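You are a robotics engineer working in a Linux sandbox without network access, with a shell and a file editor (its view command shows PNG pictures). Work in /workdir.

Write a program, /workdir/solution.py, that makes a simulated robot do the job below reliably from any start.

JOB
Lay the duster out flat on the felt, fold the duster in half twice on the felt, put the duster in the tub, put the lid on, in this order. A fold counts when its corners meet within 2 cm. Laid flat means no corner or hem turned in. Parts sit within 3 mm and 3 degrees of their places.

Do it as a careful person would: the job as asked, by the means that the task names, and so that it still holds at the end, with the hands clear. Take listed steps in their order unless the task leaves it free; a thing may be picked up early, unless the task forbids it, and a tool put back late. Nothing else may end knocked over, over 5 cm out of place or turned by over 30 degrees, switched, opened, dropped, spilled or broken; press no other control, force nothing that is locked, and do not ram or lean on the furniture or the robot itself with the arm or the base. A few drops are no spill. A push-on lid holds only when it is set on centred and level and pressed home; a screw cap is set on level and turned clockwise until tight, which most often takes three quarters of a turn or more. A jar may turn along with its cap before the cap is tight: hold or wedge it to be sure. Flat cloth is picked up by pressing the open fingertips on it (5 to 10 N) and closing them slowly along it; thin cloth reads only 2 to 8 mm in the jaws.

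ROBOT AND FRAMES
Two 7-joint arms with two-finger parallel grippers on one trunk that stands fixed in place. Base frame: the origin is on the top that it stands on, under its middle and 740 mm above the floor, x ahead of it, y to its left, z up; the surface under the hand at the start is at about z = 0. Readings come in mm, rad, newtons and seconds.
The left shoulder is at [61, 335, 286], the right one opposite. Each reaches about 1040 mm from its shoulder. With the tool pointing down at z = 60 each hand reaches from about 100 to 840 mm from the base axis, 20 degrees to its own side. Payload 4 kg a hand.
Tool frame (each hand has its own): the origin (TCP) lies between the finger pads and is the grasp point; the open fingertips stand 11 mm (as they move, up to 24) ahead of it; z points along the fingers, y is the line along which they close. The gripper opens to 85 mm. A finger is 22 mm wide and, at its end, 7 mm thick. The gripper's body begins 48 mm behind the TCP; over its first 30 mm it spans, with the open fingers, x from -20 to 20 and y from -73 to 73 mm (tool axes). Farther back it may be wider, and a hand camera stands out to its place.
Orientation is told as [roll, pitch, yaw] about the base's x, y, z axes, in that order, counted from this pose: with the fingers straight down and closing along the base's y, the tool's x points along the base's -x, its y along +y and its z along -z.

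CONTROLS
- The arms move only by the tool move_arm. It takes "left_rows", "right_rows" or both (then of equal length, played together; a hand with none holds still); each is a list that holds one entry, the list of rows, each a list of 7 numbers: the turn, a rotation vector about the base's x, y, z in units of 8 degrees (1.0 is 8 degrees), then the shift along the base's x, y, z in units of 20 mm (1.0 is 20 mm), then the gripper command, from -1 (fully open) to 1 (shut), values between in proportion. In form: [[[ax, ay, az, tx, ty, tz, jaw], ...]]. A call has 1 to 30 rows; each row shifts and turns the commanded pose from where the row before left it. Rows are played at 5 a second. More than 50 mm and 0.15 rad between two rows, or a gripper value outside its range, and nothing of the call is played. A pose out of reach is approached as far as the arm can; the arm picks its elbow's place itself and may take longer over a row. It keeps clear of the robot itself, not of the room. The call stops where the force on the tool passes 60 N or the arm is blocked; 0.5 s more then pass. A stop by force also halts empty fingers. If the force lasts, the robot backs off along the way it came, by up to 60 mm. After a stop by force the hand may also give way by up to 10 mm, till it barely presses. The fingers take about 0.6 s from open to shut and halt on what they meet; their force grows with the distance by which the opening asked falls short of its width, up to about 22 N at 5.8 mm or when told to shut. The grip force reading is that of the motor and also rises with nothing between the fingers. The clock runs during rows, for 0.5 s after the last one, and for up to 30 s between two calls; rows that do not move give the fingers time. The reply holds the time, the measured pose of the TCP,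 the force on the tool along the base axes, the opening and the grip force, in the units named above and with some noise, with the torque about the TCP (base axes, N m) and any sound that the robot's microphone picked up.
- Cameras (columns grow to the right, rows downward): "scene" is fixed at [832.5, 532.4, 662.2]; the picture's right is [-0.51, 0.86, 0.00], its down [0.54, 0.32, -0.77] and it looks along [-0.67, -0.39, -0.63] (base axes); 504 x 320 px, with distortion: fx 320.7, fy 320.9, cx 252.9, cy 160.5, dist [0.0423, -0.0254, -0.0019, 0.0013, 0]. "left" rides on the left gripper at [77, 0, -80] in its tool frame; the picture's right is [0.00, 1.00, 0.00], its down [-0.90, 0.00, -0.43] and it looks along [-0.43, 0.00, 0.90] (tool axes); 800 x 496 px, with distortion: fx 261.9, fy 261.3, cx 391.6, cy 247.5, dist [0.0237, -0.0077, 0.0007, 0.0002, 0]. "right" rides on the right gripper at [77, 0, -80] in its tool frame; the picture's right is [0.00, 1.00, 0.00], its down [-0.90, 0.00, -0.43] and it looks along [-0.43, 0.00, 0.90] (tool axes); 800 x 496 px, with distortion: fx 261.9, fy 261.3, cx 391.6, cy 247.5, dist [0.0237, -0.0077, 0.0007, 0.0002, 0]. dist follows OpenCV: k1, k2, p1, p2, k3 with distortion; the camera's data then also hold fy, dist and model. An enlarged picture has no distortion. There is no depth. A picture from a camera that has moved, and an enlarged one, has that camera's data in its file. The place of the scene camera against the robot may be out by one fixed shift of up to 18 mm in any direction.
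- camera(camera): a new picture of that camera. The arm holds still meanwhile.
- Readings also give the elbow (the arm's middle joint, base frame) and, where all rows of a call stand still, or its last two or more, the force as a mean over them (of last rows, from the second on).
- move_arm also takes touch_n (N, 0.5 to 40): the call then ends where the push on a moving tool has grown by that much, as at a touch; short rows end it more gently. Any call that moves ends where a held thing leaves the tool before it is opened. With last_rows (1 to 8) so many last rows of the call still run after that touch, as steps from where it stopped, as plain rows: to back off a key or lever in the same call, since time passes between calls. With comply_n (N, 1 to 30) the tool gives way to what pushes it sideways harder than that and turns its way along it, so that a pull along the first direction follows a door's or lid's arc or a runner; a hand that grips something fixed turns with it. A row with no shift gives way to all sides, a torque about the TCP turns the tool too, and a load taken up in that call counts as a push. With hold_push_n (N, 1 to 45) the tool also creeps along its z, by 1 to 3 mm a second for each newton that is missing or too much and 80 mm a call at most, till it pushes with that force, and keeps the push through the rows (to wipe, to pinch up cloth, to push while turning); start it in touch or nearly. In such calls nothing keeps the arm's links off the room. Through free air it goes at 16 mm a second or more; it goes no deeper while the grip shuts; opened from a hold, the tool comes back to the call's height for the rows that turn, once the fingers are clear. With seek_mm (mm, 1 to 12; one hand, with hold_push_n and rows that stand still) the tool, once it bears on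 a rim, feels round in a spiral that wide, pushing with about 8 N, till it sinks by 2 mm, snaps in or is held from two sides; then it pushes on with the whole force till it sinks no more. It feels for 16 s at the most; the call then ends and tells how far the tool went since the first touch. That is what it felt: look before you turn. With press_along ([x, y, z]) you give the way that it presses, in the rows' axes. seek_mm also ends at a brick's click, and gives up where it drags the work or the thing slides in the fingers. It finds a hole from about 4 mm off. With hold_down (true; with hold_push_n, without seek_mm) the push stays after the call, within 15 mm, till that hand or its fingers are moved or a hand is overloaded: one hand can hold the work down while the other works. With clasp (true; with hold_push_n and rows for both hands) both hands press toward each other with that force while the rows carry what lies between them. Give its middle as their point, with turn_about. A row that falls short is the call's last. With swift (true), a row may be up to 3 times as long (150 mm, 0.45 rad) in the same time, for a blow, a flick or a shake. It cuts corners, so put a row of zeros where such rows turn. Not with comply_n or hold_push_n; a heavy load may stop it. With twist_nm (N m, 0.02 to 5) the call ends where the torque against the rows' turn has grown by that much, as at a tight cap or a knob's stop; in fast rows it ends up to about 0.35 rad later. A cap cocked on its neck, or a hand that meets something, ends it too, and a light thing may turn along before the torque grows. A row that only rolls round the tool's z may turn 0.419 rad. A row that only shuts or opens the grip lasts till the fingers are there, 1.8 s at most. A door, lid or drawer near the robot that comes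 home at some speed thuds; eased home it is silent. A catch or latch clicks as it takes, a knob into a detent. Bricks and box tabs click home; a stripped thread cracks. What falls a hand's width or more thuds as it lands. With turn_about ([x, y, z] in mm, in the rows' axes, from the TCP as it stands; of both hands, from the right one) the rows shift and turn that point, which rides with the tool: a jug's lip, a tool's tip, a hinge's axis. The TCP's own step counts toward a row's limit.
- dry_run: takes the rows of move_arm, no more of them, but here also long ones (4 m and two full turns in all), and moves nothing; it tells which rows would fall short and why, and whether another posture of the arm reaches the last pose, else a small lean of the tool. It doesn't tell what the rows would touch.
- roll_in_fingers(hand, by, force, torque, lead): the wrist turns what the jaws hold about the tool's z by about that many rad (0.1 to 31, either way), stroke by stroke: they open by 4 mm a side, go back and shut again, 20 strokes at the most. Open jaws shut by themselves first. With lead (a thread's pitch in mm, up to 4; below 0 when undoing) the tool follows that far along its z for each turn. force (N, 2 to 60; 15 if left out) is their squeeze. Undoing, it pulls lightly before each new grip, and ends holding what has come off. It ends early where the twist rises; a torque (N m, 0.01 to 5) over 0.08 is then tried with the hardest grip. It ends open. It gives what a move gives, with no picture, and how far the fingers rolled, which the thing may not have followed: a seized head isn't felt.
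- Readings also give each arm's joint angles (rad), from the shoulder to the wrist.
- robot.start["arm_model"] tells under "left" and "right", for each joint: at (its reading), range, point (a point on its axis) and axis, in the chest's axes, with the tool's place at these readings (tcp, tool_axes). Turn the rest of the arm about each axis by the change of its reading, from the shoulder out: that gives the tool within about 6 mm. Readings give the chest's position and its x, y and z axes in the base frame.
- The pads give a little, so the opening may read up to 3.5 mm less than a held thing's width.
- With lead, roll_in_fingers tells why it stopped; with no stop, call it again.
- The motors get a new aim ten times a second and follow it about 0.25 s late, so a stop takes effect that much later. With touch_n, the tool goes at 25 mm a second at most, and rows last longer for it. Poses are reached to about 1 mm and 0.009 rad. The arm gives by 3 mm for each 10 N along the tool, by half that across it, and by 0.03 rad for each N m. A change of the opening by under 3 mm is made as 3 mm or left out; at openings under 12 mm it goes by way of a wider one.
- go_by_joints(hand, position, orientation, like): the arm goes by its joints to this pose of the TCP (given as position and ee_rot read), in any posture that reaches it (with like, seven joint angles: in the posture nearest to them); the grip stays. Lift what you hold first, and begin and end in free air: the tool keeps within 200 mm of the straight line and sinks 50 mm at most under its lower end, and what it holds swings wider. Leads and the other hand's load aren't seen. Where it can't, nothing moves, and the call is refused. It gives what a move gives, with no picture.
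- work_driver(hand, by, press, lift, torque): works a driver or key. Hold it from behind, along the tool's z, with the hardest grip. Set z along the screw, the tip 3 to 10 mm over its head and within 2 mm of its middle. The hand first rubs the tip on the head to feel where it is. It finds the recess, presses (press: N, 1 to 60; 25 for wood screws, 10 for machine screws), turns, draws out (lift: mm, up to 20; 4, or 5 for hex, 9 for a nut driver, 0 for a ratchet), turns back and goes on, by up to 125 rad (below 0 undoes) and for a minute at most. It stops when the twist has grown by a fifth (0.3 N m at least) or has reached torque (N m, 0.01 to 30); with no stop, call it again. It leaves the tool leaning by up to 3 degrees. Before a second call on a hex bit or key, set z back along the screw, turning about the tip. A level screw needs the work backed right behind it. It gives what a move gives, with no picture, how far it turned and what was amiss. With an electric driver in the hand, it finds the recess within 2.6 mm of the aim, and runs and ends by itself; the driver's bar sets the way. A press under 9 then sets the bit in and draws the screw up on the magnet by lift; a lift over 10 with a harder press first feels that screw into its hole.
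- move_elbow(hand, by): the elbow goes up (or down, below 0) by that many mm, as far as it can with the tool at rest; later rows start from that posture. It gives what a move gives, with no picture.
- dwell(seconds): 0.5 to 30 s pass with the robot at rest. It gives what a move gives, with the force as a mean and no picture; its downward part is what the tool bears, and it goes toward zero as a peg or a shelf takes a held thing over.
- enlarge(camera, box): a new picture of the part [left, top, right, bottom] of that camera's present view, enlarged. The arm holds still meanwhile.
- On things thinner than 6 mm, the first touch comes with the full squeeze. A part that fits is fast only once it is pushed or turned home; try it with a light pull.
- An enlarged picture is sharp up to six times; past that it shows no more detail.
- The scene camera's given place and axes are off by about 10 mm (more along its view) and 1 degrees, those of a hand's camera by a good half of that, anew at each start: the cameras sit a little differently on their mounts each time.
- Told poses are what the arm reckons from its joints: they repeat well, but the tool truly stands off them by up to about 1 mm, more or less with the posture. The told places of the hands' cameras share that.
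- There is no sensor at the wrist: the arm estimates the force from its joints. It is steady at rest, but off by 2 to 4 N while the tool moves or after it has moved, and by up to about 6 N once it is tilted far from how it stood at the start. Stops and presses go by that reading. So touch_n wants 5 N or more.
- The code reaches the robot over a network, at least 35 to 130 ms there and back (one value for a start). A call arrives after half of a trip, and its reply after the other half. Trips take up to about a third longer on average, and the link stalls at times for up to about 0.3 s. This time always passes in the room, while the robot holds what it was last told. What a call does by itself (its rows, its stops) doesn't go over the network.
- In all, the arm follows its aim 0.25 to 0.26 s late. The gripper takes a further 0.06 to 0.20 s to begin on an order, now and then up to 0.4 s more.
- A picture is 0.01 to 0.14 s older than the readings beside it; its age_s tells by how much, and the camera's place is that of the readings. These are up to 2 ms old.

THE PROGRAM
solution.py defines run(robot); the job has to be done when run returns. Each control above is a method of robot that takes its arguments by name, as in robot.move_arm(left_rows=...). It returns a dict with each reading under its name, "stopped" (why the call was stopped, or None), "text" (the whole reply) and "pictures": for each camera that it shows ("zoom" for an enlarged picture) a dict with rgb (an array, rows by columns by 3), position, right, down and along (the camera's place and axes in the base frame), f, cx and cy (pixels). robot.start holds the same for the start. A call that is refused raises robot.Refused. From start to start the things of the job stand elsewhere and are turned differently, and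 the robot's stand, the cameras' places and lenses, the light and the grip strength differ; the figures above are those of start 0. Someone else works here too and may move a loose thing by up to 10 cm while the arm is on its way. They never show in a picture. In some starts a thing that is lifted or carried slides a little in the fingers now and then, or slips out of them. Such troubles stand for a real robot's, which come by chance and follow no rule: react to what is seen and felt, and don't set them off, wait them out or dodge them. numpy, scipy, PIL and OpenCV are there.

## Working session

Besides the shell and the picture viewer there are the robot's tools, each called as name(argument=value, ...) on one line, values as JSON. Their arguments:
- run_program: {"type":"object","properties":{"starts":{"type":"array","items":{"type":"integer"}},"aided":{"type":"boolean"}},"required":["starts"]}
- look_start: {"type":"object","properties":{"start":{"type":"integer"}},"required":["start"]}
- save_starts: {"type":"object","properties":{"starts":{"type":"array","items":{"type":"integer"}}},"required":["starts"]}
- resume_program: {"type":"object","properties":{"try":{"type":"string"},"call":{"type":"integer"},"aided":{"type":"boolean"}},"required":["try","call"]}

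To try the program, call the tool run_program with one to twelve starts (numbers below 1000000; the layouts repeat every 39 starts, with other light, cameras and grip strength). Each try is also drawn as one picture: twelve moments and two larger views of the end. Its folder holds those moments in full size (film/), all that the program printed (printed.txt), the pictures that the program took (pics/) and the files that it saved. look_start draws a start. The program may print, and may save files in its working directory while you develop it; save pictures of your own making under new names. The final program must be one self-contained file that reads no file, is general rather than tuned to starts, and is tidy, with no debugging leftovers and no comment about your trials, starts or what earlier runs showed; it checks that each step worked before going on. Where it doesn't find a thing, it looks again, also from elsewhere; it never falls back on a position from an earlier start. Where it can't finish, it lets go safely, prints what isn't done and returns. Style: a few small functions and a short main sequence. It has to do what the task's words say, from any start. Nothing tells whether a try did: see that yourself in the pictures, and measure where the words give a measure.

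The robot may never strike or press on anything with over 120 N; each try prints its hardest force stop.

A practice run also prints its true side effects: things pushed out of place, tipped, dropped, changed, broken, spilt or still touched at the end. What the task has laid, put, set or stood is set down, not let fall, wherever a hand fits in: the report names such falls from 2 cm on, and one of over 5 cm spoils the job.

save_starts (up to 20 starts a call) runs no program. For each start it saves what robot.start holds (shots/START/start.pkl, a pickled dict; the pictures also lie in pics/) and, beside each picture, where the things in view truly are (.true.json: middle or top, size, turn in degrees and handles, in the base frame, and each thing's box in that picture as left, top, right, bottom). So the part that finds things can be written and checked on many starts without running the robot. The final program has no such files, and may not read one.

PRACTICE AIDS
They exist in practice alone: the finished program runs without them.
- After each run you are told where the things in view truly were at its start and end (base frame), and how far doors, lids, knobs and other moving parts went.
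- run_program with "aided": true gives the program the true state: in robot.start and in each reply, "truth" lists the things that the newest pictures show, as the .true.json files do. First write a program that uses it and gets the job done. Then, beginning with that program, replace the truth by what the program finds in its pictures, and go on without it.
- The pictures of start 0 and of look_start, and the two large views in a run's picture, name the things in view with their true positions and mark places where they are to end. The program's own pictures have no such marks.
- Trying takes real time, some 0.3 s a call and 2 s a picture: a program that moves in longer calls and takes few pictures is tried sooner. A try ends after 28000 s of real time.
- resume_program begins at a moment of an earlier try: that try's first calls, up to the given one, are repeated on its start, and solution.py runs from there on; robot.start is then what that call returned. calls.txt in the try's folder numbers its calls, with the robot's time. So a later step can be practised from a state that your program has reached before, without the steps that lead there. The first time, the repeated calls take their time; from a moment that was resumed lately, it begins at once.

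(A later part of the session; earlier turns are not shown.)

```bash
cd /workdir; ls; wc src/*; cat src/a_head.py src/b_vision.py
```

```text
dev
pics
runs
shots
solution.py
src
src_080
src_096
src_097
src_098
src_108
src_121
src_131
src_138
start0
view
   65   360  2371 src/a_head.py
  212  1474 10931 src/b_vision.py
  201  1378 10306 src/c_motion.py
  229  1372 11785 src/d_bench.py
  415  2686 20859 src/e_cloth.py
  231  1815 12952 src/f_fold.py
  270  1861 14124 src/f_tub.py
  192   733 10574 src/z_dev.py
 1815 11679 93902 total
"""Spread the duster on the felt, fold it twice, put it in the tub and put the lid on.

Places and directions on the table are complex numbers (x + iy, mm, base frame); angles are in rad.
"""
from collections import namedtuple
from contextlib import suppress
from itertools import permutations, product

import cv2
import numpy as np
from scipy.ndimage import gaussian_filter1d, maximum_filter1d
from scipy.optimize import least_squares
from scipy.spatial.transform import Rotation

Square = namedtuple('Square', 'at axis side')
Kind = namedtuple('Kind', 'name side top edge_colour')  # edge_colour: RGB mix that rises on leaving it
Pose = namedtuple('Pose', 'at z yaw lean')  # of the shut fingertips; lean points the way they slant
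Grip = namedtuple('Grip', 'at inward')  # middle between the open fingers; the line they close along
Corner = namedtuple('Corner', 'at inward angle blunt index')
Lay = namedtuple('Lay', 'length run behind spots')  # what hangs; how far it is drawn; hands to its middle; (cost, middle, way)s
Move = namedtuple('Move', 'grips ahead lay')  # ahead points from the cloth to the side that it is held by

FELT = Kind('felt', 420, 0, (1, 0, -1))
TUB = Kind('tub', 190, 50, (0, 0, -1))
FULL_TUB = TUB._replace(name='tub with the duster')
LID = Kind('lid', 192, 10, (2, -2, 0))
SEATED_LID = LID._replace(top=53)
DUSTER_SIDE = 297
FELT_TO_WALL = 540
PATIENCE = 2400  # seconds for the work on the duster
QUARTERS = 1j ** np.arange(4)

HANDS = ('left', 'right')
OTHER = {'left': 'right', 'right': 'left'}
SHOULDER = {'left': 61 + 335j, 'right': 61 - 335j}
SHOULDER_Z, UPPER_ARM, FOREARM, WRIST_TO_TIP, TCP_TO_TIP, OPEN = 286, 421, 314, 333, 24, 85
MAST = -12 + 0j


class Hitch(Exception):
    """A step went wrong in a way that another try may mend."""


def unit(v):
    return v / abs(v)


def along(v, direction):
    return (v * np.conj(direction)).real


def xyz(at, z):
    return np.stack(np.broadcast_arrays(np.real(at), np.imag(at), z), -1).astype(float)


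def grid(centre, half, step, axis=1):
    line = np.arange(-half, half + step / 2, step)
    return centre + axis * (line[None, :] + 1j * line[:, None])


def outside(square, points):
    """How far the points lie outside the square; below zero inside it."""
    local = (points - square.at) / square.axis
    return np.maximum(abs(local.real), abs(local.imag)) - square.side / 2


# ---------------------------------------------------------------- pictures

class View:
    """A picture with its camera's geometry; `mount` corrects the camera's told place and axes."""

    def __init__(self, picture, mount=np.zeros(6)):
        self.picture, self.mount = picture, mount
        self.rgb = np.asarray(picture['rgb'], np.float32)
        self.red, self.blue, self.light = tones(self.rgb)
        self.wood = (abs(self.red) < 0.08) & (abs(self.blue) < 0.1) & (self.light > -0.35)
        self.warm = ((self.red > -0.13) | (self.rgb[..., 0] > 240)) & (self.red < 0.15) & (self.light > -1.6)

    def frame(self, mount):
        told = np.array([self.picture[k] for k in ('right', 'down', 'along')], float)
        axes = Rotation.from_rotvec(mount[3:] / 1000).as_matrix() @ told
        return np.array(self.picture['position']) + mount[:3] @ told, axes

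    def eye(self):
        """The place on the table under the camera, and the camera's height."""
        x, y, z = self.frame(self.mount)[0]
        return complex(x, y), z

    def rays(self, points, z):
        place, axes = self.frame(self.mount)
        return (xyz(points, z) - place) @ axes.T

    def landing(self, rays, z, mount):
        place, axes = self.frame(mount)
        ways = rays @ axes
        hits = place + ways * ((z - place[2]) / ways[:, 2])[:, None]
        return hits[:, 0] + 1j * hits[:, 1]

    def read(self, image, points, z):
        """The image's values at these points of the level plane z; zero where they are not in view."""
        lens, rays = self.picture, self.rays(points, z)
        x, y = (rays[..., i] / np.maximum(rays[..., 2], 1) for i in (0, 1))
        k1, k2, p1, p2 = lens.get('dist', np.zeros(5))[:4]
        r2 = x * x + y * y
        radial = 1 + k1 * r2 + k2 * r2 * r2
        u = lens['cx'] + lens['f'] * (x * radial + 2 * p1 * x * y + p2 * (r2 + 2 * x * x))
        v = lens['cy'] + lens.get('fy', lens['f']) * (y * radial + 2 * p2 * x * y + p1 * (r2 + 2 * y * y))
        u[r2 > 3.5] = -9
        return cv2.remap(np.float32(image), np.float32(u), np.float32(v), cv2.INTER_LINEAR)

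    def shows(self, kind):
        """Which pixels have that thing's colour."""
        if kind.name == 'lid':
            return self.red < -0.35
        grey = (abs(self.red + 0.19) < 0.08) & (abs(self.blue - 0.36) < 0.14)
        if kind is FELT:
            return grey & (abs(self.light + 0.5) < 0.4)
        return grey & (self.light > 0) | (kind is FULL_TUB) & self.warm & (self.blue < -0.16)


def tones(rgb):
    """Log redness, blueness and lightness of each pixel, counted from those of the wooden top."""
    log = np.log(cv2.GaussianBlur(rgb, (0, 0), 0.7) + 4)
    tone = np.dstack([log[..., 0] - log[..., 1], log[..., 2] - log[..., 1], log[..., 1]])
    sample, wood = tone[::4, ::4].reshape(-1, 3), np.array([0.19, -0.37, 5.1])
    for spread in (0.15, 0.1, 0.07):
        like = sample[(abs(sample - wood) < [spread, spread, 0.4]).all(1)]
        if len(like) > 100:
            wood = np.median(like, 0)
    return np.moveaxis(tone - wood.astype(np.float32), -1, 0)


def search(views, kind, around, radius):
    """The square of that kind that fits the views best, to some mm, or None."""
    step = 6
    points = grid(around, radius + kind.side * 0.7, step)
    votes = sum(view.read(view.shows(kind) - (1.0 * view.wood if kind is FELT else 0.5 * ~view.shows(kind)), points, kind.top)
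                for view in views)
    size, box = len(points), round(kind.side / step) | 1
    middle, found = (size - 1) / 2, []
    for degrees in range(0, 90, 2):
        turned = cv2.warpAffine(votes, cv2.getRotationMatrix2D((middle, middle), degrees, 1), (size, size))
        inner, outer = (cv2.boxFilter(turned, -1, (n, n), normalize=False, borderType=cv2.BORDER_CONSTANT)
                        for n in (box, box + 8))
        _, score, _, (col, row) = cv2.minMaxLoc(2 * inner - outer)
        axis = np.exp(1j * np.radians(degrees))
        found.append((score, Square(around + axis * step * complex(col - middle, row - middle), axis, kind.side)))
    score, square = max(found, key=lambda entry: entry[0])
    return square if score > 0.3 * box * box else None


def edge_rays(view, kind, square, span):
    """Camera rays to the colour edges near the square's sides, and the side that each belongs to."""
    offsets = np.arange(-span - 2, span + 2.1, 0.5)
    sides = np.repeat(QUARTERS, 40)
    feet = square.side * (0.5 + 1j * np.tile(np.linspace(-0.46, 0.46, 40), 4))
    points = square.at + square.axis * sides[:, None] * (feet[:, None] + offsets)
    profile = view.read(view.rgb @ np.float32(kind.edge_colour), points, kind.top)
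    in_view = view.read(view.light > -1.2, points, kind.top)[:, :len(offsets) // 2 + 4].min(1) > 0.9
    slope = gaussian_filter1d(profile, 1.5, axis=1, order=1)
    rows, peak = np.arange(len(feet)), slope[:, 3:-3].argmax(1) + 3
    before, top, after = (slope[rows, peak + k] for k in (-1, 0, 1))
    shift = 0.5 * np.clip((before - after) / np.minimum(2 * (before - 2 * top + after), -1e-6), -1, 1)
    good = in_view & (top > 3)
    return view.rays(points[rows, peak] + square.axis * sides * shift, kind.top)[good], sides[good]


def refine(views, kind, square, calibrate=False):
    """Fits the square to its edges: with its apparent size, or else with the camera's mount. None if unseen."""
    for span in (16, 7, 3):
        edges = [edge_rays(view, kind, square, span) for view in views]

        def misses(x):
            mount = x[3:] if calibrate else views[0].mount
            side = kind.side if calibrate else x[3]
            gaps = [along(view.landing(rays, kind.top, mount) - complex(*x[:2]), sides * np.exp(1j * x[2])) - side / 2
                    for view, (rays, sides) in zip(views, edges)]
            softened = np.arcsinh(np.concatenate(gaps) * 9 / span) * span / 9
            return np.r_[softened, x[3:] / 8 if calibrate else (side - kind.side) / 20]

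        start = [square.at.real, square.at.imag, np.angle(square.axis), *(views[0].mount if calibrate else [square.side])]
        fit = least_squares(misses, start, x_scale='jac')
        square = Square(complex(*fit.x[:2]), np.exp(1j * fit.x[2]), kind.side if calibrate else fit.x[3])
        for view in views if calibrate else ():
            view.mount = fit.x[3:]
    return square if (abs(fit.fun) < 0.6).sum() > 50 * len(views) else None


def locate(view, kind, around, radius):
    """The square of that kind near that place, as exactly as the view shows it, or None."""
    rough = search([view], kind, around, radius)
    return rough and (refine([view], kind, rough) or rough)


def strayed(view, kind, square):
    """Whether the view shows much of that thing beside the place where it should be."""
    points = grid(square.at, kind.side / 2 + 100, 5, square.axis)
    seen = view.read(view.shows(kind), points, 0) * view.read(view.shows(kind), points, kind.top)
    return seen[outside(square, points) > 12].sum() * 5 ** 2 > 1000


def duster_ring(views, around, radius, step, felt, tub):
    """The duster's outline on the table as points 2 mm apart, anticlockwise, or None."""
    points = grid(around, radius, step)
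    limit = np.where(outside(felt, points) < -3 * step, 0.03, -0.16)
    mask = np.zeros(points.shape, bool)
    for view in views:
        mask |= (view.read(view.blue, points, 2) < limit) & (view.read(view.warm, points, 2) > 0.5)
    if tub:
        mask &= outside(tub, points) > 0
    return ring_of(mask, points, step)


def ring_of(mask, points, step):
    """The outline of the largest patch in a mask over these points."""
    mask = cv2.morphologyEx(np.uint8(mask), cv2.MORPH_OPEN, np.ones((2, 2) if step > 3 else (3, 3)))
    contours = cv2.findContours(mask, cv2.RETR_EXTERNAL, cv2.CHAIN_APPROX_NONE)[0]
    contour = max(contours, key=cv2.contourArea, default=None)
    if contour is None or cv2.contourArea(contour) * step ** 2 < 3000:
        return None
    ring = gaussian_filter1d(points[contour[:, 0, 1], contour[:, 0, 0]], 1, mode='wrap')
    ring = ring if area(ring) > 0 else ring[::-1]
    way = np.cumsum(abs(ring - np.roll(ring, 1)))
    return np.interp(np.arange(0, way[-1], 2), way, ring, period=way[-1])


def area(ring):
    return (np.conj(ring) * np.roll(ring, -1)).imag.sum() / 2


def corners_of(ring):
    """The outline's jutting corners in their order; blunt is how much of the tip is missing."""
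    turn = np.angle((np.roll(ring, -12) - ring) / (ring - np.roll(ring, 12)))
    corners = []
    for index in np.flatnonzero((turn > 0.5) & (turn == maximum_filter1d(turn, 19, mode='wrap'))):
        near = np.roll(ring, -index)
        before, after = near[-13:-5].mean(), near[6:14].mean()
        back, forth = unit(near[-23:-15].mean() - before), unit(near[16:24].mean() - after)
        angle = np.angle(back / forth) % (2 * np.pi)
        if 0.2 < angle < 2.7:
            inward = unit(back + forth)
            tip = min(near[np.arange(-8, 9)], key=lambda point: along(point, inward))
            corners.append(Corner(tip, inward, angle, along(tip - crossing(before, back, after, forth), inward), index))
    return corners


def sides_of(ring, corners):
    """(corner, next corner, how far the outline between them strays from straight) all round."""
    for a, b in zip(corners, corners[1:] + corners[:1]):
        if a is not b:
            points = np.roll(ring, -a.index)[:(b.index - a.index) % len(ring)]
            yield a, b, abs(along(points - a.at, 1j * unit(b.at - a.at))).max()


def quad_of(ring):
    """Where the lines along the four sides of a roughly oblong outline meet, anticlockwise, a longest side first."""
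    box = cv2.boxPoints(cv2.minAreaRect(np.float32(np.c_[ring.real, ring.imag]))) @ [1, 1j]
    ends = sorted(np.argmin(abs(ring - corner)) for corner in box)
    lines = []
    for first, last in zip(ends, ends[1:] + [ends[0] + len(ring)]):
        stretch = np.take(ring, np.linspace(first, last + 1, 40).astype(int), mode='wrap')
        lines.append((stretch[5:20].mean(), stretch[20:35].mean() - stretch[5:20].mean()))
    quad = np.array([crossing(*lines[k - 1], *lines[k]) for k in range(4)])
    return np.roll(quad, -np.argmax(abs(np.roll(quad, -1) - quad)))


def crossing(point, way, other_point, other_way):
    return point + way * along(other_point - point, 1j * other_way) / (along(way, 1j * other_way) or 1e-9)


def still_there(view, ring, slack):
    """Whether the duster's outline, where the view looks down on it steeply, is still where the ring has it."""
    outward, (foot, height) = -1j * unit(np.roll(ring, -3) - np.roll(ring, 3)), view.eye()
    points = ring + outward * np.array([[-slack], [slack]])
    inner, outer = view.read(view.blue < -0.16, points, 2) > 0.5
    clear = (view.read(view.light > -1, points, 2).min(0) > 0.9) & (abs(ring - foot) < 1.1 * height)
    return ((~inner | outer) & clear).sum() <= 0.3 * clear.sum() + 5
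```

```bash
cd /workdir; cat src/c_motion.py src/d_bench.py
```

```text
# ---------------------------------------------------------------- arms

# Balls (x, y, height over the fingertips, radius) that cover a hand with its camera.
HAND_BALLS = np.array([(0, y * side, z, r) for y, z, r in ((20, 12, 10), (32, 50, 18), (44, 85, 20)) for side in (1, -1)]
                      + [(0, 0, z, 42) for z in (115, 165, 220, 275, 333)]
                      + [(-77, 0, 112, 24), (36, 0, 130, 22), (-60, 20, 195, 30), (-60, -20, 195, 30)], float)
MAST_BALLS = np.array([(-10, 0, 30, 46), (35, 0, 90, 26), (-20, 0, 90, 30), (-70, 0, 90, 26), (-110, 0, 90, 26)]
                      + [(-15 - 0.27 * z, 0, 100 + z, 20) for z in range(30, 700, 45)], float)
BASE_BALLS = np.array([(60, y, z, 48) for y in (330, -330) for z in range(30, 320, 55)], float)
JOINT_7_SENSE = {'left': -1, 'right': 1}
ANY_LEAN = [0j] + [size * np.exp(1j * way) for size in np.arange(0.15, 0.95, 0.15) for way in np.arange(12) * np.pi / 6]
SIDE_LEAN = 0.12 * np.array([0, 1, -1, 2, -2, 3, -3, 4, -4, 5, -5])
OUT = 14  # the cost from which a pose or a plan is not tried


def tilt(lean):
    return Rotation.from_rotvec([lean.imag, -lean.real, 0])


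def attitude(pose):
    return tilt(complex(pose.lean)) * Rotation.from_rotvec([0, 0, pose.yaw])


def backed_off(pose, distance):
    x, y, z = attitude(pose).apply([0, 0, distance])
    return pose._replace(at=pose.at + complex(x, y), z=pose.z + z)


def raised(poses, by):
    return {hand: pose._replace(z=pose.z + by) for hand, pose in poses.items()}


def between(a, b, share):
    return Pose(*(p + (q - p) * share for p, q in zip(a, b)))


def distance(a, b):
    return np.hypot(abs(b.at - a.at), b.z - a.z)


def bearing(hand, at):
    return np.angle(at - SHOULDER[hand])


def wound(hand, at, yaw):
    """The same yaw, wound so that it lies in the last joint's range."""
    return bearing(hand, at) - (bearing(hand, at) - yaw) % (2 * np.pi)


def arm_balls(hand, pose):
    """Balls that cover the hand and the arm with its elbow up, and how far the posture nears the arm's limits."""
    turn = attitude(pose).as_matrix()
    tip, shoulder = xyz(pose.at, pose.z), xyz(SHOULDER[hand], SHOULDER_Z)
    wrist = tip + turn[:, 2] * WRIST_TO_TIP
    out, span = complex(*(wrist - shoulder)[:2]), np.linalg.norm(wrist - shoulder)
    rise = np.arctan2(wrist[2] - SHOULDER_Z, abs(out)) + np.arccos(
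        np.clip((span ** 2 + UPPER_ARM ** 2 - FOREARM ** 2) / (2 * span * UPPER_ARM), -1, 1))
    elbow = shoulder + UPPER_ARM * xyz(unit(out) * np.cos(rise), np.sin(rise))
    bend = np.arccos((elbow - wrist) @ turn[:, 2] / np.linalg.norm(elbow - wrist))
    excess = [(span - 700) / 10, (320 - span) / 15, (bend - 1.85) / 0.06, (-UPPER_ARM * np.cos(rise) - 40) / 25,
              (abs(pose.yaw - np.angle(out) + np.pi) - 2.2) / 0.2, (abs(np.angle(out)) - 2.4) / 0.2]
    links = np.vstack([np.linspace(wrist, elbow, 6)[1:], np.linspace(elbow, shoulder, 7)[1:-1]])
    hand_part = np.c_[tip + HAND_BALLS[:, :3] @ turn.T, HAND_BALLS[:, 3]]
    return np.vstack([hand_part, np.c_[links, np.full(len(links), 46)]]), excess


def gap(a, b):
    return (np.linalg.norm(a[:, None, :3] - b[None, :, :3], axis=2) - a[:, None, 3] - b[None, :, 3]).min()


def crowding(poses):
    """The cost of the two arms being near each other or crossed."""
    if len(poses) < 2:
        return 0
    balls = [arm_balls(hand, pose)[0] for hand, pose in poses.items()]
    for arm in balls:
        arm[len(HAND_BALLS):, 3] += 20
    ways = {hand: pose.at - SHOULDER[hand] for hand, pose in poses.items()}
    crossed = all(along(SHOULDER[OTHER[hand]] - SHOULDER[hand], 1j * way) * along(poses[OTHER[hand]].at - SHOULDER[hand], 1j * way) < 0
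                  for hand, way in ways.items())
    return max(0, (25 - gap(*balls)) / 7) ** 2 + 8 * crossed


class Arms:
    """Moves the hands along paths: lists of {hand: Pose}."""

    def __init__(self, robot):
        self.robot, self.state = robot, robot.start
        self.jaws = {hand: OPEN for hand in HANDS}

    def pose(self, hand):
        turn = Rotation.from_euler('xyz', self.state[hand + '_ee_rot'])
        down = turn.apply([0, 0, -1])
        x, y, z = self.state[hand + '_position'] + TCP_TO_TIP * down
        lean = complex(*down[:2]) / np.sinc(np.arccos(np.clip(-down[2], -1, 1)) / np.pi)
        yaw = (tilt(lean).inv() * turn).as_rotvec()[2]
        near = bearing(hand, complex(x, y)) - np.pi + JOINT_7_SENSE[hand] * self.state[hand + '_joint angles'][6]
        return Pose(complex(x, y), z, near + np.angle(np.exp(1j * (yaw - near))), lean)

    def poses(self, hands=HANDS):
        return {hand: self.pose(hand) for hand in hands}

    def holds(self, hand):
        return self.jaws[hand] == 0 and self.state[hand + '_opening'] > 0.5

    def rows(self, path, step, turn):
        now, rows = self.poses({hand for stop in path for hand in stop}), {}
        for stop in path:
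            goals = {**now, **stop}
            count = max(max(distance(a, b) / step, (abs(b.yaw - a.yaw) + abs(b.lean - a.lean)) / turn)
                        for a, b in zip(now.values(), goals.values()))
            for hand in now:
                poses = [between(now[hand], goals[hand], share) for share in np.linspace(0, 1, int(count) + 2)]
                places = np.array([xyz(*backed_off(pose, TCP_TO_TIP)[:2]) for pose in poses])
                turns = [(attitude(b) * attitude(a).inv()).as_rotvec(degrees=True) for a, b in zip(poses, poses[1:])]
                rows.setdefault(hand, []).extend(
                    np.r_[t / 8, shift / 20, 1 - 2 * self.jaws[hand] / OPEN].tolist() for t, shift in zip(turns, np.diff(places, axis=0)))
            now = goals
        return rows

    def can_follow(self, path):
        for coarse in (1, 2, 4, 8):
            rows = self.rows(path, 120 * coarse, 0.5 * coarse)
            if max(map(len, rows.values())) <= 30:
                break
        try:
            reply = self.robot.dry_run(**{hand + '_rows': [some] for hand, some in rows.items()})
        except self.robot.Refused:
            return False
        return not any('fall short' in key for key in reply)

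    def play(self, rows, **options):
        """Plays the rows; tells why they were stopped, if they were."""
        for first in range(0, max(map(len, rows.values())), 30):
            self.state = self.robot.move_arm(**{hand + '_rows': [some[first:first + 30]] for hand, some in rows.items()}, **options)
            if self.state['stopped']:
                return self.state['stopped']

    def follow(self, path, step=40):
        """Follows the path to its end; cloth that only settles in the fingers does not end it."""
        holders = [hand for hand in HANDS if self.holds(hand)]
        stopped = self.play(self.rows(path, step, 0.14))
        if not all(map(self.holds, holders)):
            raise Hitch('the duster slipped out of the fingers')
        if stopped and holders and 'left the tool' in stopped:
            hand = holders[0]
            now, stops = self.pose(hand), [stop[hand] for stop in path if hand in stop]
            detours = [distance(a, now) + distance(now, b) - distance(a, b) for a, b in zip(stops, stops[1:])] + [10]
            return self.follow(path[(np.argmin(detours) + 1) % len(detours):], step)
        for hand, goal in path[-1].items():
            pose = self.pose(hand)
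            if stopped or abs(pose.at - goal.at) > 8 or abs(pose.z - goal.z) > 15 or abs(pose.yaw - goal.yaw) > 0.1:
                raise Hitch(f'the {hand} hand did not get there: {stopped}')

    def feel(self, path, step, force):
        """Follows the path until a hand feels this force; tells whether it did."""
        return bool(self.play(self.rows(path, step, 0.14), touch_n=force))

    def set_jaws(self, hands, opening):
        self.jaws.update({hand: opening for hand in hands})
        self.play({hand: [[0] * 6 + [1 - 2 * opening / OPEN]] * 2 for hand in hands})

    def rub(self, shifts, opening, force, settle):
        """Slowly sets the jaws while each hand shifts as given; with a force, the fingertips press down meanwhile."""
        change = max(abs(self.jaws[hand] - opening) for hand in shifts)
        rows, count = {}, int(change // 4.5) + 1 if change else 8
        for hand, shift in shifts.items():
            widths = np.r_[[self.jaws[hand]] * settle, np.linspace(self.jaws[hand], opening, count + 1)[1:], [opening] * 2]
            steps = np.r_[[0] * settle, [shift / count] * count, 0, 0] + 0.12 * (-1) ** np.arange(len(widths))
            rows[hand] = [[0, 0, 0, s.real / 20, s.imag / 20, 0, 1 - 2 * w / OPEN] for s, w in zip(steps + 0j, widths)]
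            self.jaws[hand] = opening
        self.play(rows, **{'hold_push_n': force} if force else {})

    def right_elbows(self, hands):
        for hand in hands:
            wrist = backed_off(self.pose(hand), WRIST_TO_TIP).at
            elbow = complex(*self.state[hand + '_elbow'][:2])
            if abs(along(elbow - SHOULDER[hand], 1j * unit(wrist - SHOULDER[hand]))) > 90:
                try:
                    self.state = self.robot.move_elbow(hand=hand, by=150)
                except self.robot.Refused:
                    pass


def air_way(hand, start, goal, height, swing):
    """Up to the height, across and down. Across is straight, or a swing round the shoulder at this share of the reach."""
    a, b = (pose._replace(z=max(pose.z, height)) for pose in (start, goal))
    way = [between(a, b, share) for share in np.linspace(0, 1, 4)]
    if swing:
        arc = np.exp(np.linspace(np.log(a.at - SHOULDER[hand]), np.log(b.at - SHOULDER[hand]), 4)) * [1, swing, swing, 1]
        way = [pose._replace(at=SHOULDER[hand] + at) for pose, at in zip(way, arc)]
    return way + [goal]


def air_paths(now, goals):
    """Paths through the air, the plainest first: the hands together, then one after the other."""
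    for orders in ([None], list(permutations(goals)) * (len(goals) > 1)):
        for swings, height, order in product(product((0, 1, 0.65), repeat=len(goals)), (130, 300), orders):
            legs = {hand: air_way(hand, now[hand], goals[hand], height, swing) for hand, swing in zip(goals, swings)}
            yield [{hand: pose} for hand in order for pose in legs[hand]] if order else [dict(zip(legs, stop)) for stop in zip(*legs.values())]


# ---------------------------------------------------------------- the workplace

class Bench:
    """What is known of the table and the things on it, and the hands that work there."""

    def __init__(self, robot):
        self.robot, self.arms = robot, Arms(robot)
        self.random = np.random.default_rng(0)
        self.mounts, self.creeps, self.last_held, self.hitches = {}, {}, [], 0
        self.felt = self.tub = self.lid = self.wall = self.duster = self.middle = self.view = self.drape = self.hem = None

    def has_time(self):
        self.arms.state = self.robot.dwell(seconds=0.5)
        return self.arms.state['t'] < PATIENCE

    def strain(self, hand, pose):
        """The cost of a pose, from the arm's limits and from nearness to things; 0 is easy."""
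        balls, excess = arm_balls(hand, pose)
        at, z, radius = balls[:, 0] + 1j * balls[:, 1], balls[:, 2], balls[:, 3]
        gaps = [gap(balls, MAST_BALLS) - 10, gap(balls[:len(HAND_BALLS)], BASE_BALLS) - 10, (z - radius)[4:].min(),
                FELT_TO_WALL - 50 - (along(at - self.felt.at, self.wall) + radius).max()]
        for thing, top in ((self.tub, TUB.top), (self.lid, LID.top)):
            if thing and outside(thing, pose.at) > -35:
                gaps.append((np.hypot(np.maximum(outside(thing, at), 0), np.maximum(z - top, 0)) - radius).min() - 14)
        return sum(max(0, e) ** 2 for e in excess + [(12 - g) / 5 for g in gaps])

    def stance(self, hand, pose, leans=ANY_LEAN, back=0):
        """(cost, pose) for the easiest of these leans, added to the pose's own and then backed off along the tool."""
        best = np.inf, pose
        for lean in leans:
            if abs(lean) ** 2 * 6 >= best[0]:
                break
            leant = backed_off(pose._replace(lean=pose.lean + lean), back)
            best = min(best, (abs(lean) ** 2 * 6 + self.strain(hand, leant), leant), key=cost_of)
        return best

    def trouble(self, path):
        """The worst strain and crowding on the way along the path."""
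        now, worst = self.arms.poses(), 0
        for stop in path:
            goal = {**now, **stop}
            for share in (0.34, 0.67, 1) if goal != now else ():
                poses = {hand: between(now[hand], goal[hand], share) for hand in HANDS}
                worst = max(worst, crowding(poses) + sum(self.strain(hand, poses[hand]) for hand in stop))
            now = goal
        return worst

    def travel(self, goals):
        """Takes the hands through the air to these poses, by a way that is clear of the room and the robot."""
        now, found = self.arms.poses(), []
        if max(self.strain(hand, goal) for hand, goal in goals.items()) > 2 * OUT:
            raise Hitch('there is no room for the arm')
        bound = max(crowding({**now, **ends}) + sum(self.strain(hand, ends[hand]) for hand in goals) for ends in (now, goals))
        for path in air_paths(now, goals):
            cost = self.trouble(path) - bound
            if cost > 1:
                found.append((cost, path))
            elif self.arms.can_follow(path):
                break
        else:
            path = next((path for cost, path in sorted(found, key=cost_of)[:5] if cost < OUT and self.arms.can_follow(path)), None)
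            if not path:
                raise Hitch('no clear way for the ' + ' and '.join(goals) + ' arm')
        self.arms.follow(path)
        self.arms.right_elbows(goals)

    def resting(self, hand, busy):
        """A pose for this hand that is over the table and out of the way of the other one's poses."""
        now, taken = self.arms.pose(hand), np.vstack([arm_balls(OTHER[hand], pose)[0] for pose in busy])

        def cost(pose):
            strain = max(self.strain(hand, stop) for stop in air_way(hand, now, pose, 130, 1)[1:])
            apart = gap(arm_balls(hand, pose)[0], taken)
            off_table = max(0, along(self.felt.at - pose.at, self.wall) - 100) / 25
            return strain + off_table + abs(pose.at - now.at) / 300 - min(abs(pose.at - busy[0].at), 450) / 60 - min(apart, 150) / 15
        places = SHOULDER[hand] + 380 * np.exp(1j * np.radians(np.arange(-105, 106, 15)))
        return min([Pose(at, 230, bearing(hand, at) - np.pi, 0j) for at in places] + [now] * int(now.z > 150), key=cost)

    def go(self, goals, then=()):
        """Takes hands to their goals, and an idle hand out of the way of these and of the path that follows."""
        for idle in set(HANDS) - set(goals):
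            rest = self.resting(idle, [stop[OTHER[idle]] for stop in (goals, *then)])
            if rest != self.arms.pose(idle):
                goals = {**goals, idle: rest}
        try:
            self.travel(goals)
        except Hitch:
            self.make_room(goals)
            self.travel(goals)

    def make_room(self, goals):
        """Takes the empty hands apart; one that finds no clear way makes a short step to where it is less cramped."""
        for hand in [hand for hand in HANDS * 2 if not self.arms.holds(hand)]:
            now, other = self.arms.pose(hand), OTHER[hand]
            try:
                self.travel({hand: self.resting(hand, [self.arms.pose(other), goals.get(other, self.arms.pose(other))])})
            except Hitch:
                steps = [now._replace(at=now.at + 80 * way, z=max(now.z, 100)) for way in np.exp(1j * np.pi / 4 * np.arange(8))]
                steps.sort(key=lambda step: self.trouble([{hand: step}]) + self.strain(hand, step) - abs(step.at - self.arms.pose(other).at) / 50)
                for step in steps[:3]:
                    if self.arms.can_follow([{hand: step}]):
                        self.arms.follow([{hand: step}], 20)
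                        break

    def outlooks(self, at, back, hands=HANDS, axis=None):
        """(cost, hand, pose) for looking down on a place, the best first."""
        found = []
        for hand, way in product(hands, (axis or self.felt.axis) * QUARTERS):
            yaw = wound(hand, at, np.angle(way))
            cost, pose = self.stance(hand, Pose(at + way * (300 - back) / 3.5, 0, yaw, 0j), back=back)
            x, y, _ = attitude(pose).apply([-77, 0, 104])
            cost += (abs(pose.at + complex(x, y) - at) / 80) ** 2 + abs(yaw - self.arms.pose(hand).yaw) / 4
            found.append((cost + abs(at - SHOULDER[hand]) / 500 + (hand not in self.mounts), hand, pose))
        return sorted(found, key=cost_of)

    def picture(self, camera, close=False):
        if close:
            picture = self.robot.enlarge(camera=camera, box=[140, 0, 660, 322])['pictures']['zoom']
        else:
            picture = self.robot.camera(camera=camera)['pictures'][camera]
        return View(picture, self.mounts.get(camera, np.zeros(6)))

    def view_from(self, outlooks, close=True):
        """A picture from the first of these outlooks that a hand gets to."""
        for _, hand, pose in outlooks[:4]:
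            self.arms.jaws[hand] = OPEN
            try:
                self.go({hand: pose})
            except Hitch:
                continue
            self.view = self.picture(hand, close)
            return self.view
        raise Hitch('no hand gets to look there')

    def all_views(self):
        return [self.picture(camera) for camera in ('scene',) + HANDS]

    def calibrate(self, hand):
        """Finds the felt exactly, and how the hand's camera sits on its mount, from views of the felt's edges."""
        views, outlooks = [], self.outlooks(self.felt.at, 380, [hand])
        ordered = sorted(outlooks[:3], key=lambda outlook: outlook[2].yaw)
        if abs(ordered[0][2].yaw - self.arms.pose(hand).yaw) > abs(ordered[-1][2].yaw - self.arms.pose(hand).yaw):
            ordered.reverse()
        for outlook in ordered:
            try:
                views.append(self.view_from([outlook], close=False))
            except Hitch:
                continue
        felt = len(views) > 1 and search(views, FELT, self.felt.at, 120)
        felt = felt and refine(views, FELT, felt, calibrate=True)
        if not felt:
            raise Hitch('the felt is not seen from above')
        self.felt, self.mounts[hand] = felt, views[0].mount
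        return views

    def look_down(self, at, back, axis=None):
        """A close view of the place from above, by a calibrated camera."""
        hand = self.outlooks(at, back, axis=axis)[0][1]
        if hand not in self.mounts:
            self.calibrate(hand)
        return self.view_from(self.outlooks(at, back, [hand], axis))

    def measure(self, kind, guess):
        """The tub's or the lid's exact place, looked for near the guess and then all over the table."""
        for _ in range(4):
            if guess:
                view = self.look_down(guess.at, 235 + kind.top, guess.axis)
                seen = search([view], kind, guess.at, 130)
                exact = seen and abs(seen.at - guess.at) < 30 and refine([view], kind, seen)
                if exact and abs(exact.side - kind.side) < 9:
                    return exact
            guess = guess and seen or search(self.all_views(), kind, self.felt.at, 550)
        raise Hitch(f'the {kind.name} is not to be seen')

    def keep_track(self, view):
        """Measures the tub or the lid anew if the view shows it away from its place."""
        for name, kind in (('tub', TUB), ('lid', LID)):
            if strayed(view, kind, getattr(self, name)):
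                with suppress(Hitch):
                    setattr(self, name, self.measure(kind, getattr(self, name)))
                    plan_lays(self)

    def outline(self):
        """The duster's outline from above; it is looked for where it was last and then all over the table."""
        for _ in range(5):
            ring = duster_ring([self.look_down(self.duster, 300)], self.duster, 330, 1.2, self.felt, self.tub)
            if ring is not None and abs(ring.mean() - self.duster) < 70:
                self.duster = ring.mean()
                self.keep_track(self.view)
                return ring
            if ring is None:
                ring = duster_ring(self.all_views(), self.felt.at, 650, 4, self.felt, self.tub)
            self.duster = self.felt.at + 300 * self.random.normal(size=2) @ [1, 1j] if ring is None else ring.mean()
        raise Hitch('the duster is not to be seen')


def cost_of(entry):
    return entry[0]


def survey(bench):
    """Looks for the things, and where one is missed, again with the cameras higher up and turned."""
    for turn in (0.6, -0.6, 1.2, 0):
        try:
            return find_things(bench)
        except Hitch:
            bench.arms.play(bench.arms.rows([{hand: pose._replace(z=330, yaw=bearing(hand, pose.at) - np.pi + turn)
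                                              for hand, pose in bench.arms.poses().items()}], 40, 0.14))
    find_things(bench)


def find_things(bench):
    """Finds the felt, the wall, the tub, the lid and the duster."""
    views = bench.all_views()
    felt = bench.felt = search(views, FELT, 300, 700)
    if not felt:
        raise Hitch('the felt is not to be seen')
    tub, lid = search(views, TUB, felt.at, 450), search(views, LID, felt.at, 550)
    # The felt lies at the table's front edge, so nothing stands beyond that side; the wall is opposite.
    standing = np.array([MAST, *SHOULDER.values()] + [thing.at for thing in (tub, lid) if thing]) - felt.at
    bench.wall = -min(felt.axis * QUARTERS, key=lambda way: along(standing, way).max())
    views += bench.calibrate(bench.outlooks((tub or felt).at, 285)[0][1])
    bench.tub = bench.measure(TUB, tub)
    bench.lid = bench.measure(LID, search(views, LID, felt.at, 550))
    ring = duster_ring(views, felt.at, 650, 4, bench.felt, bench.tub)
    bench.duster = felt.at if ring is None else ring.mean()
    plan_lays(bench)
```

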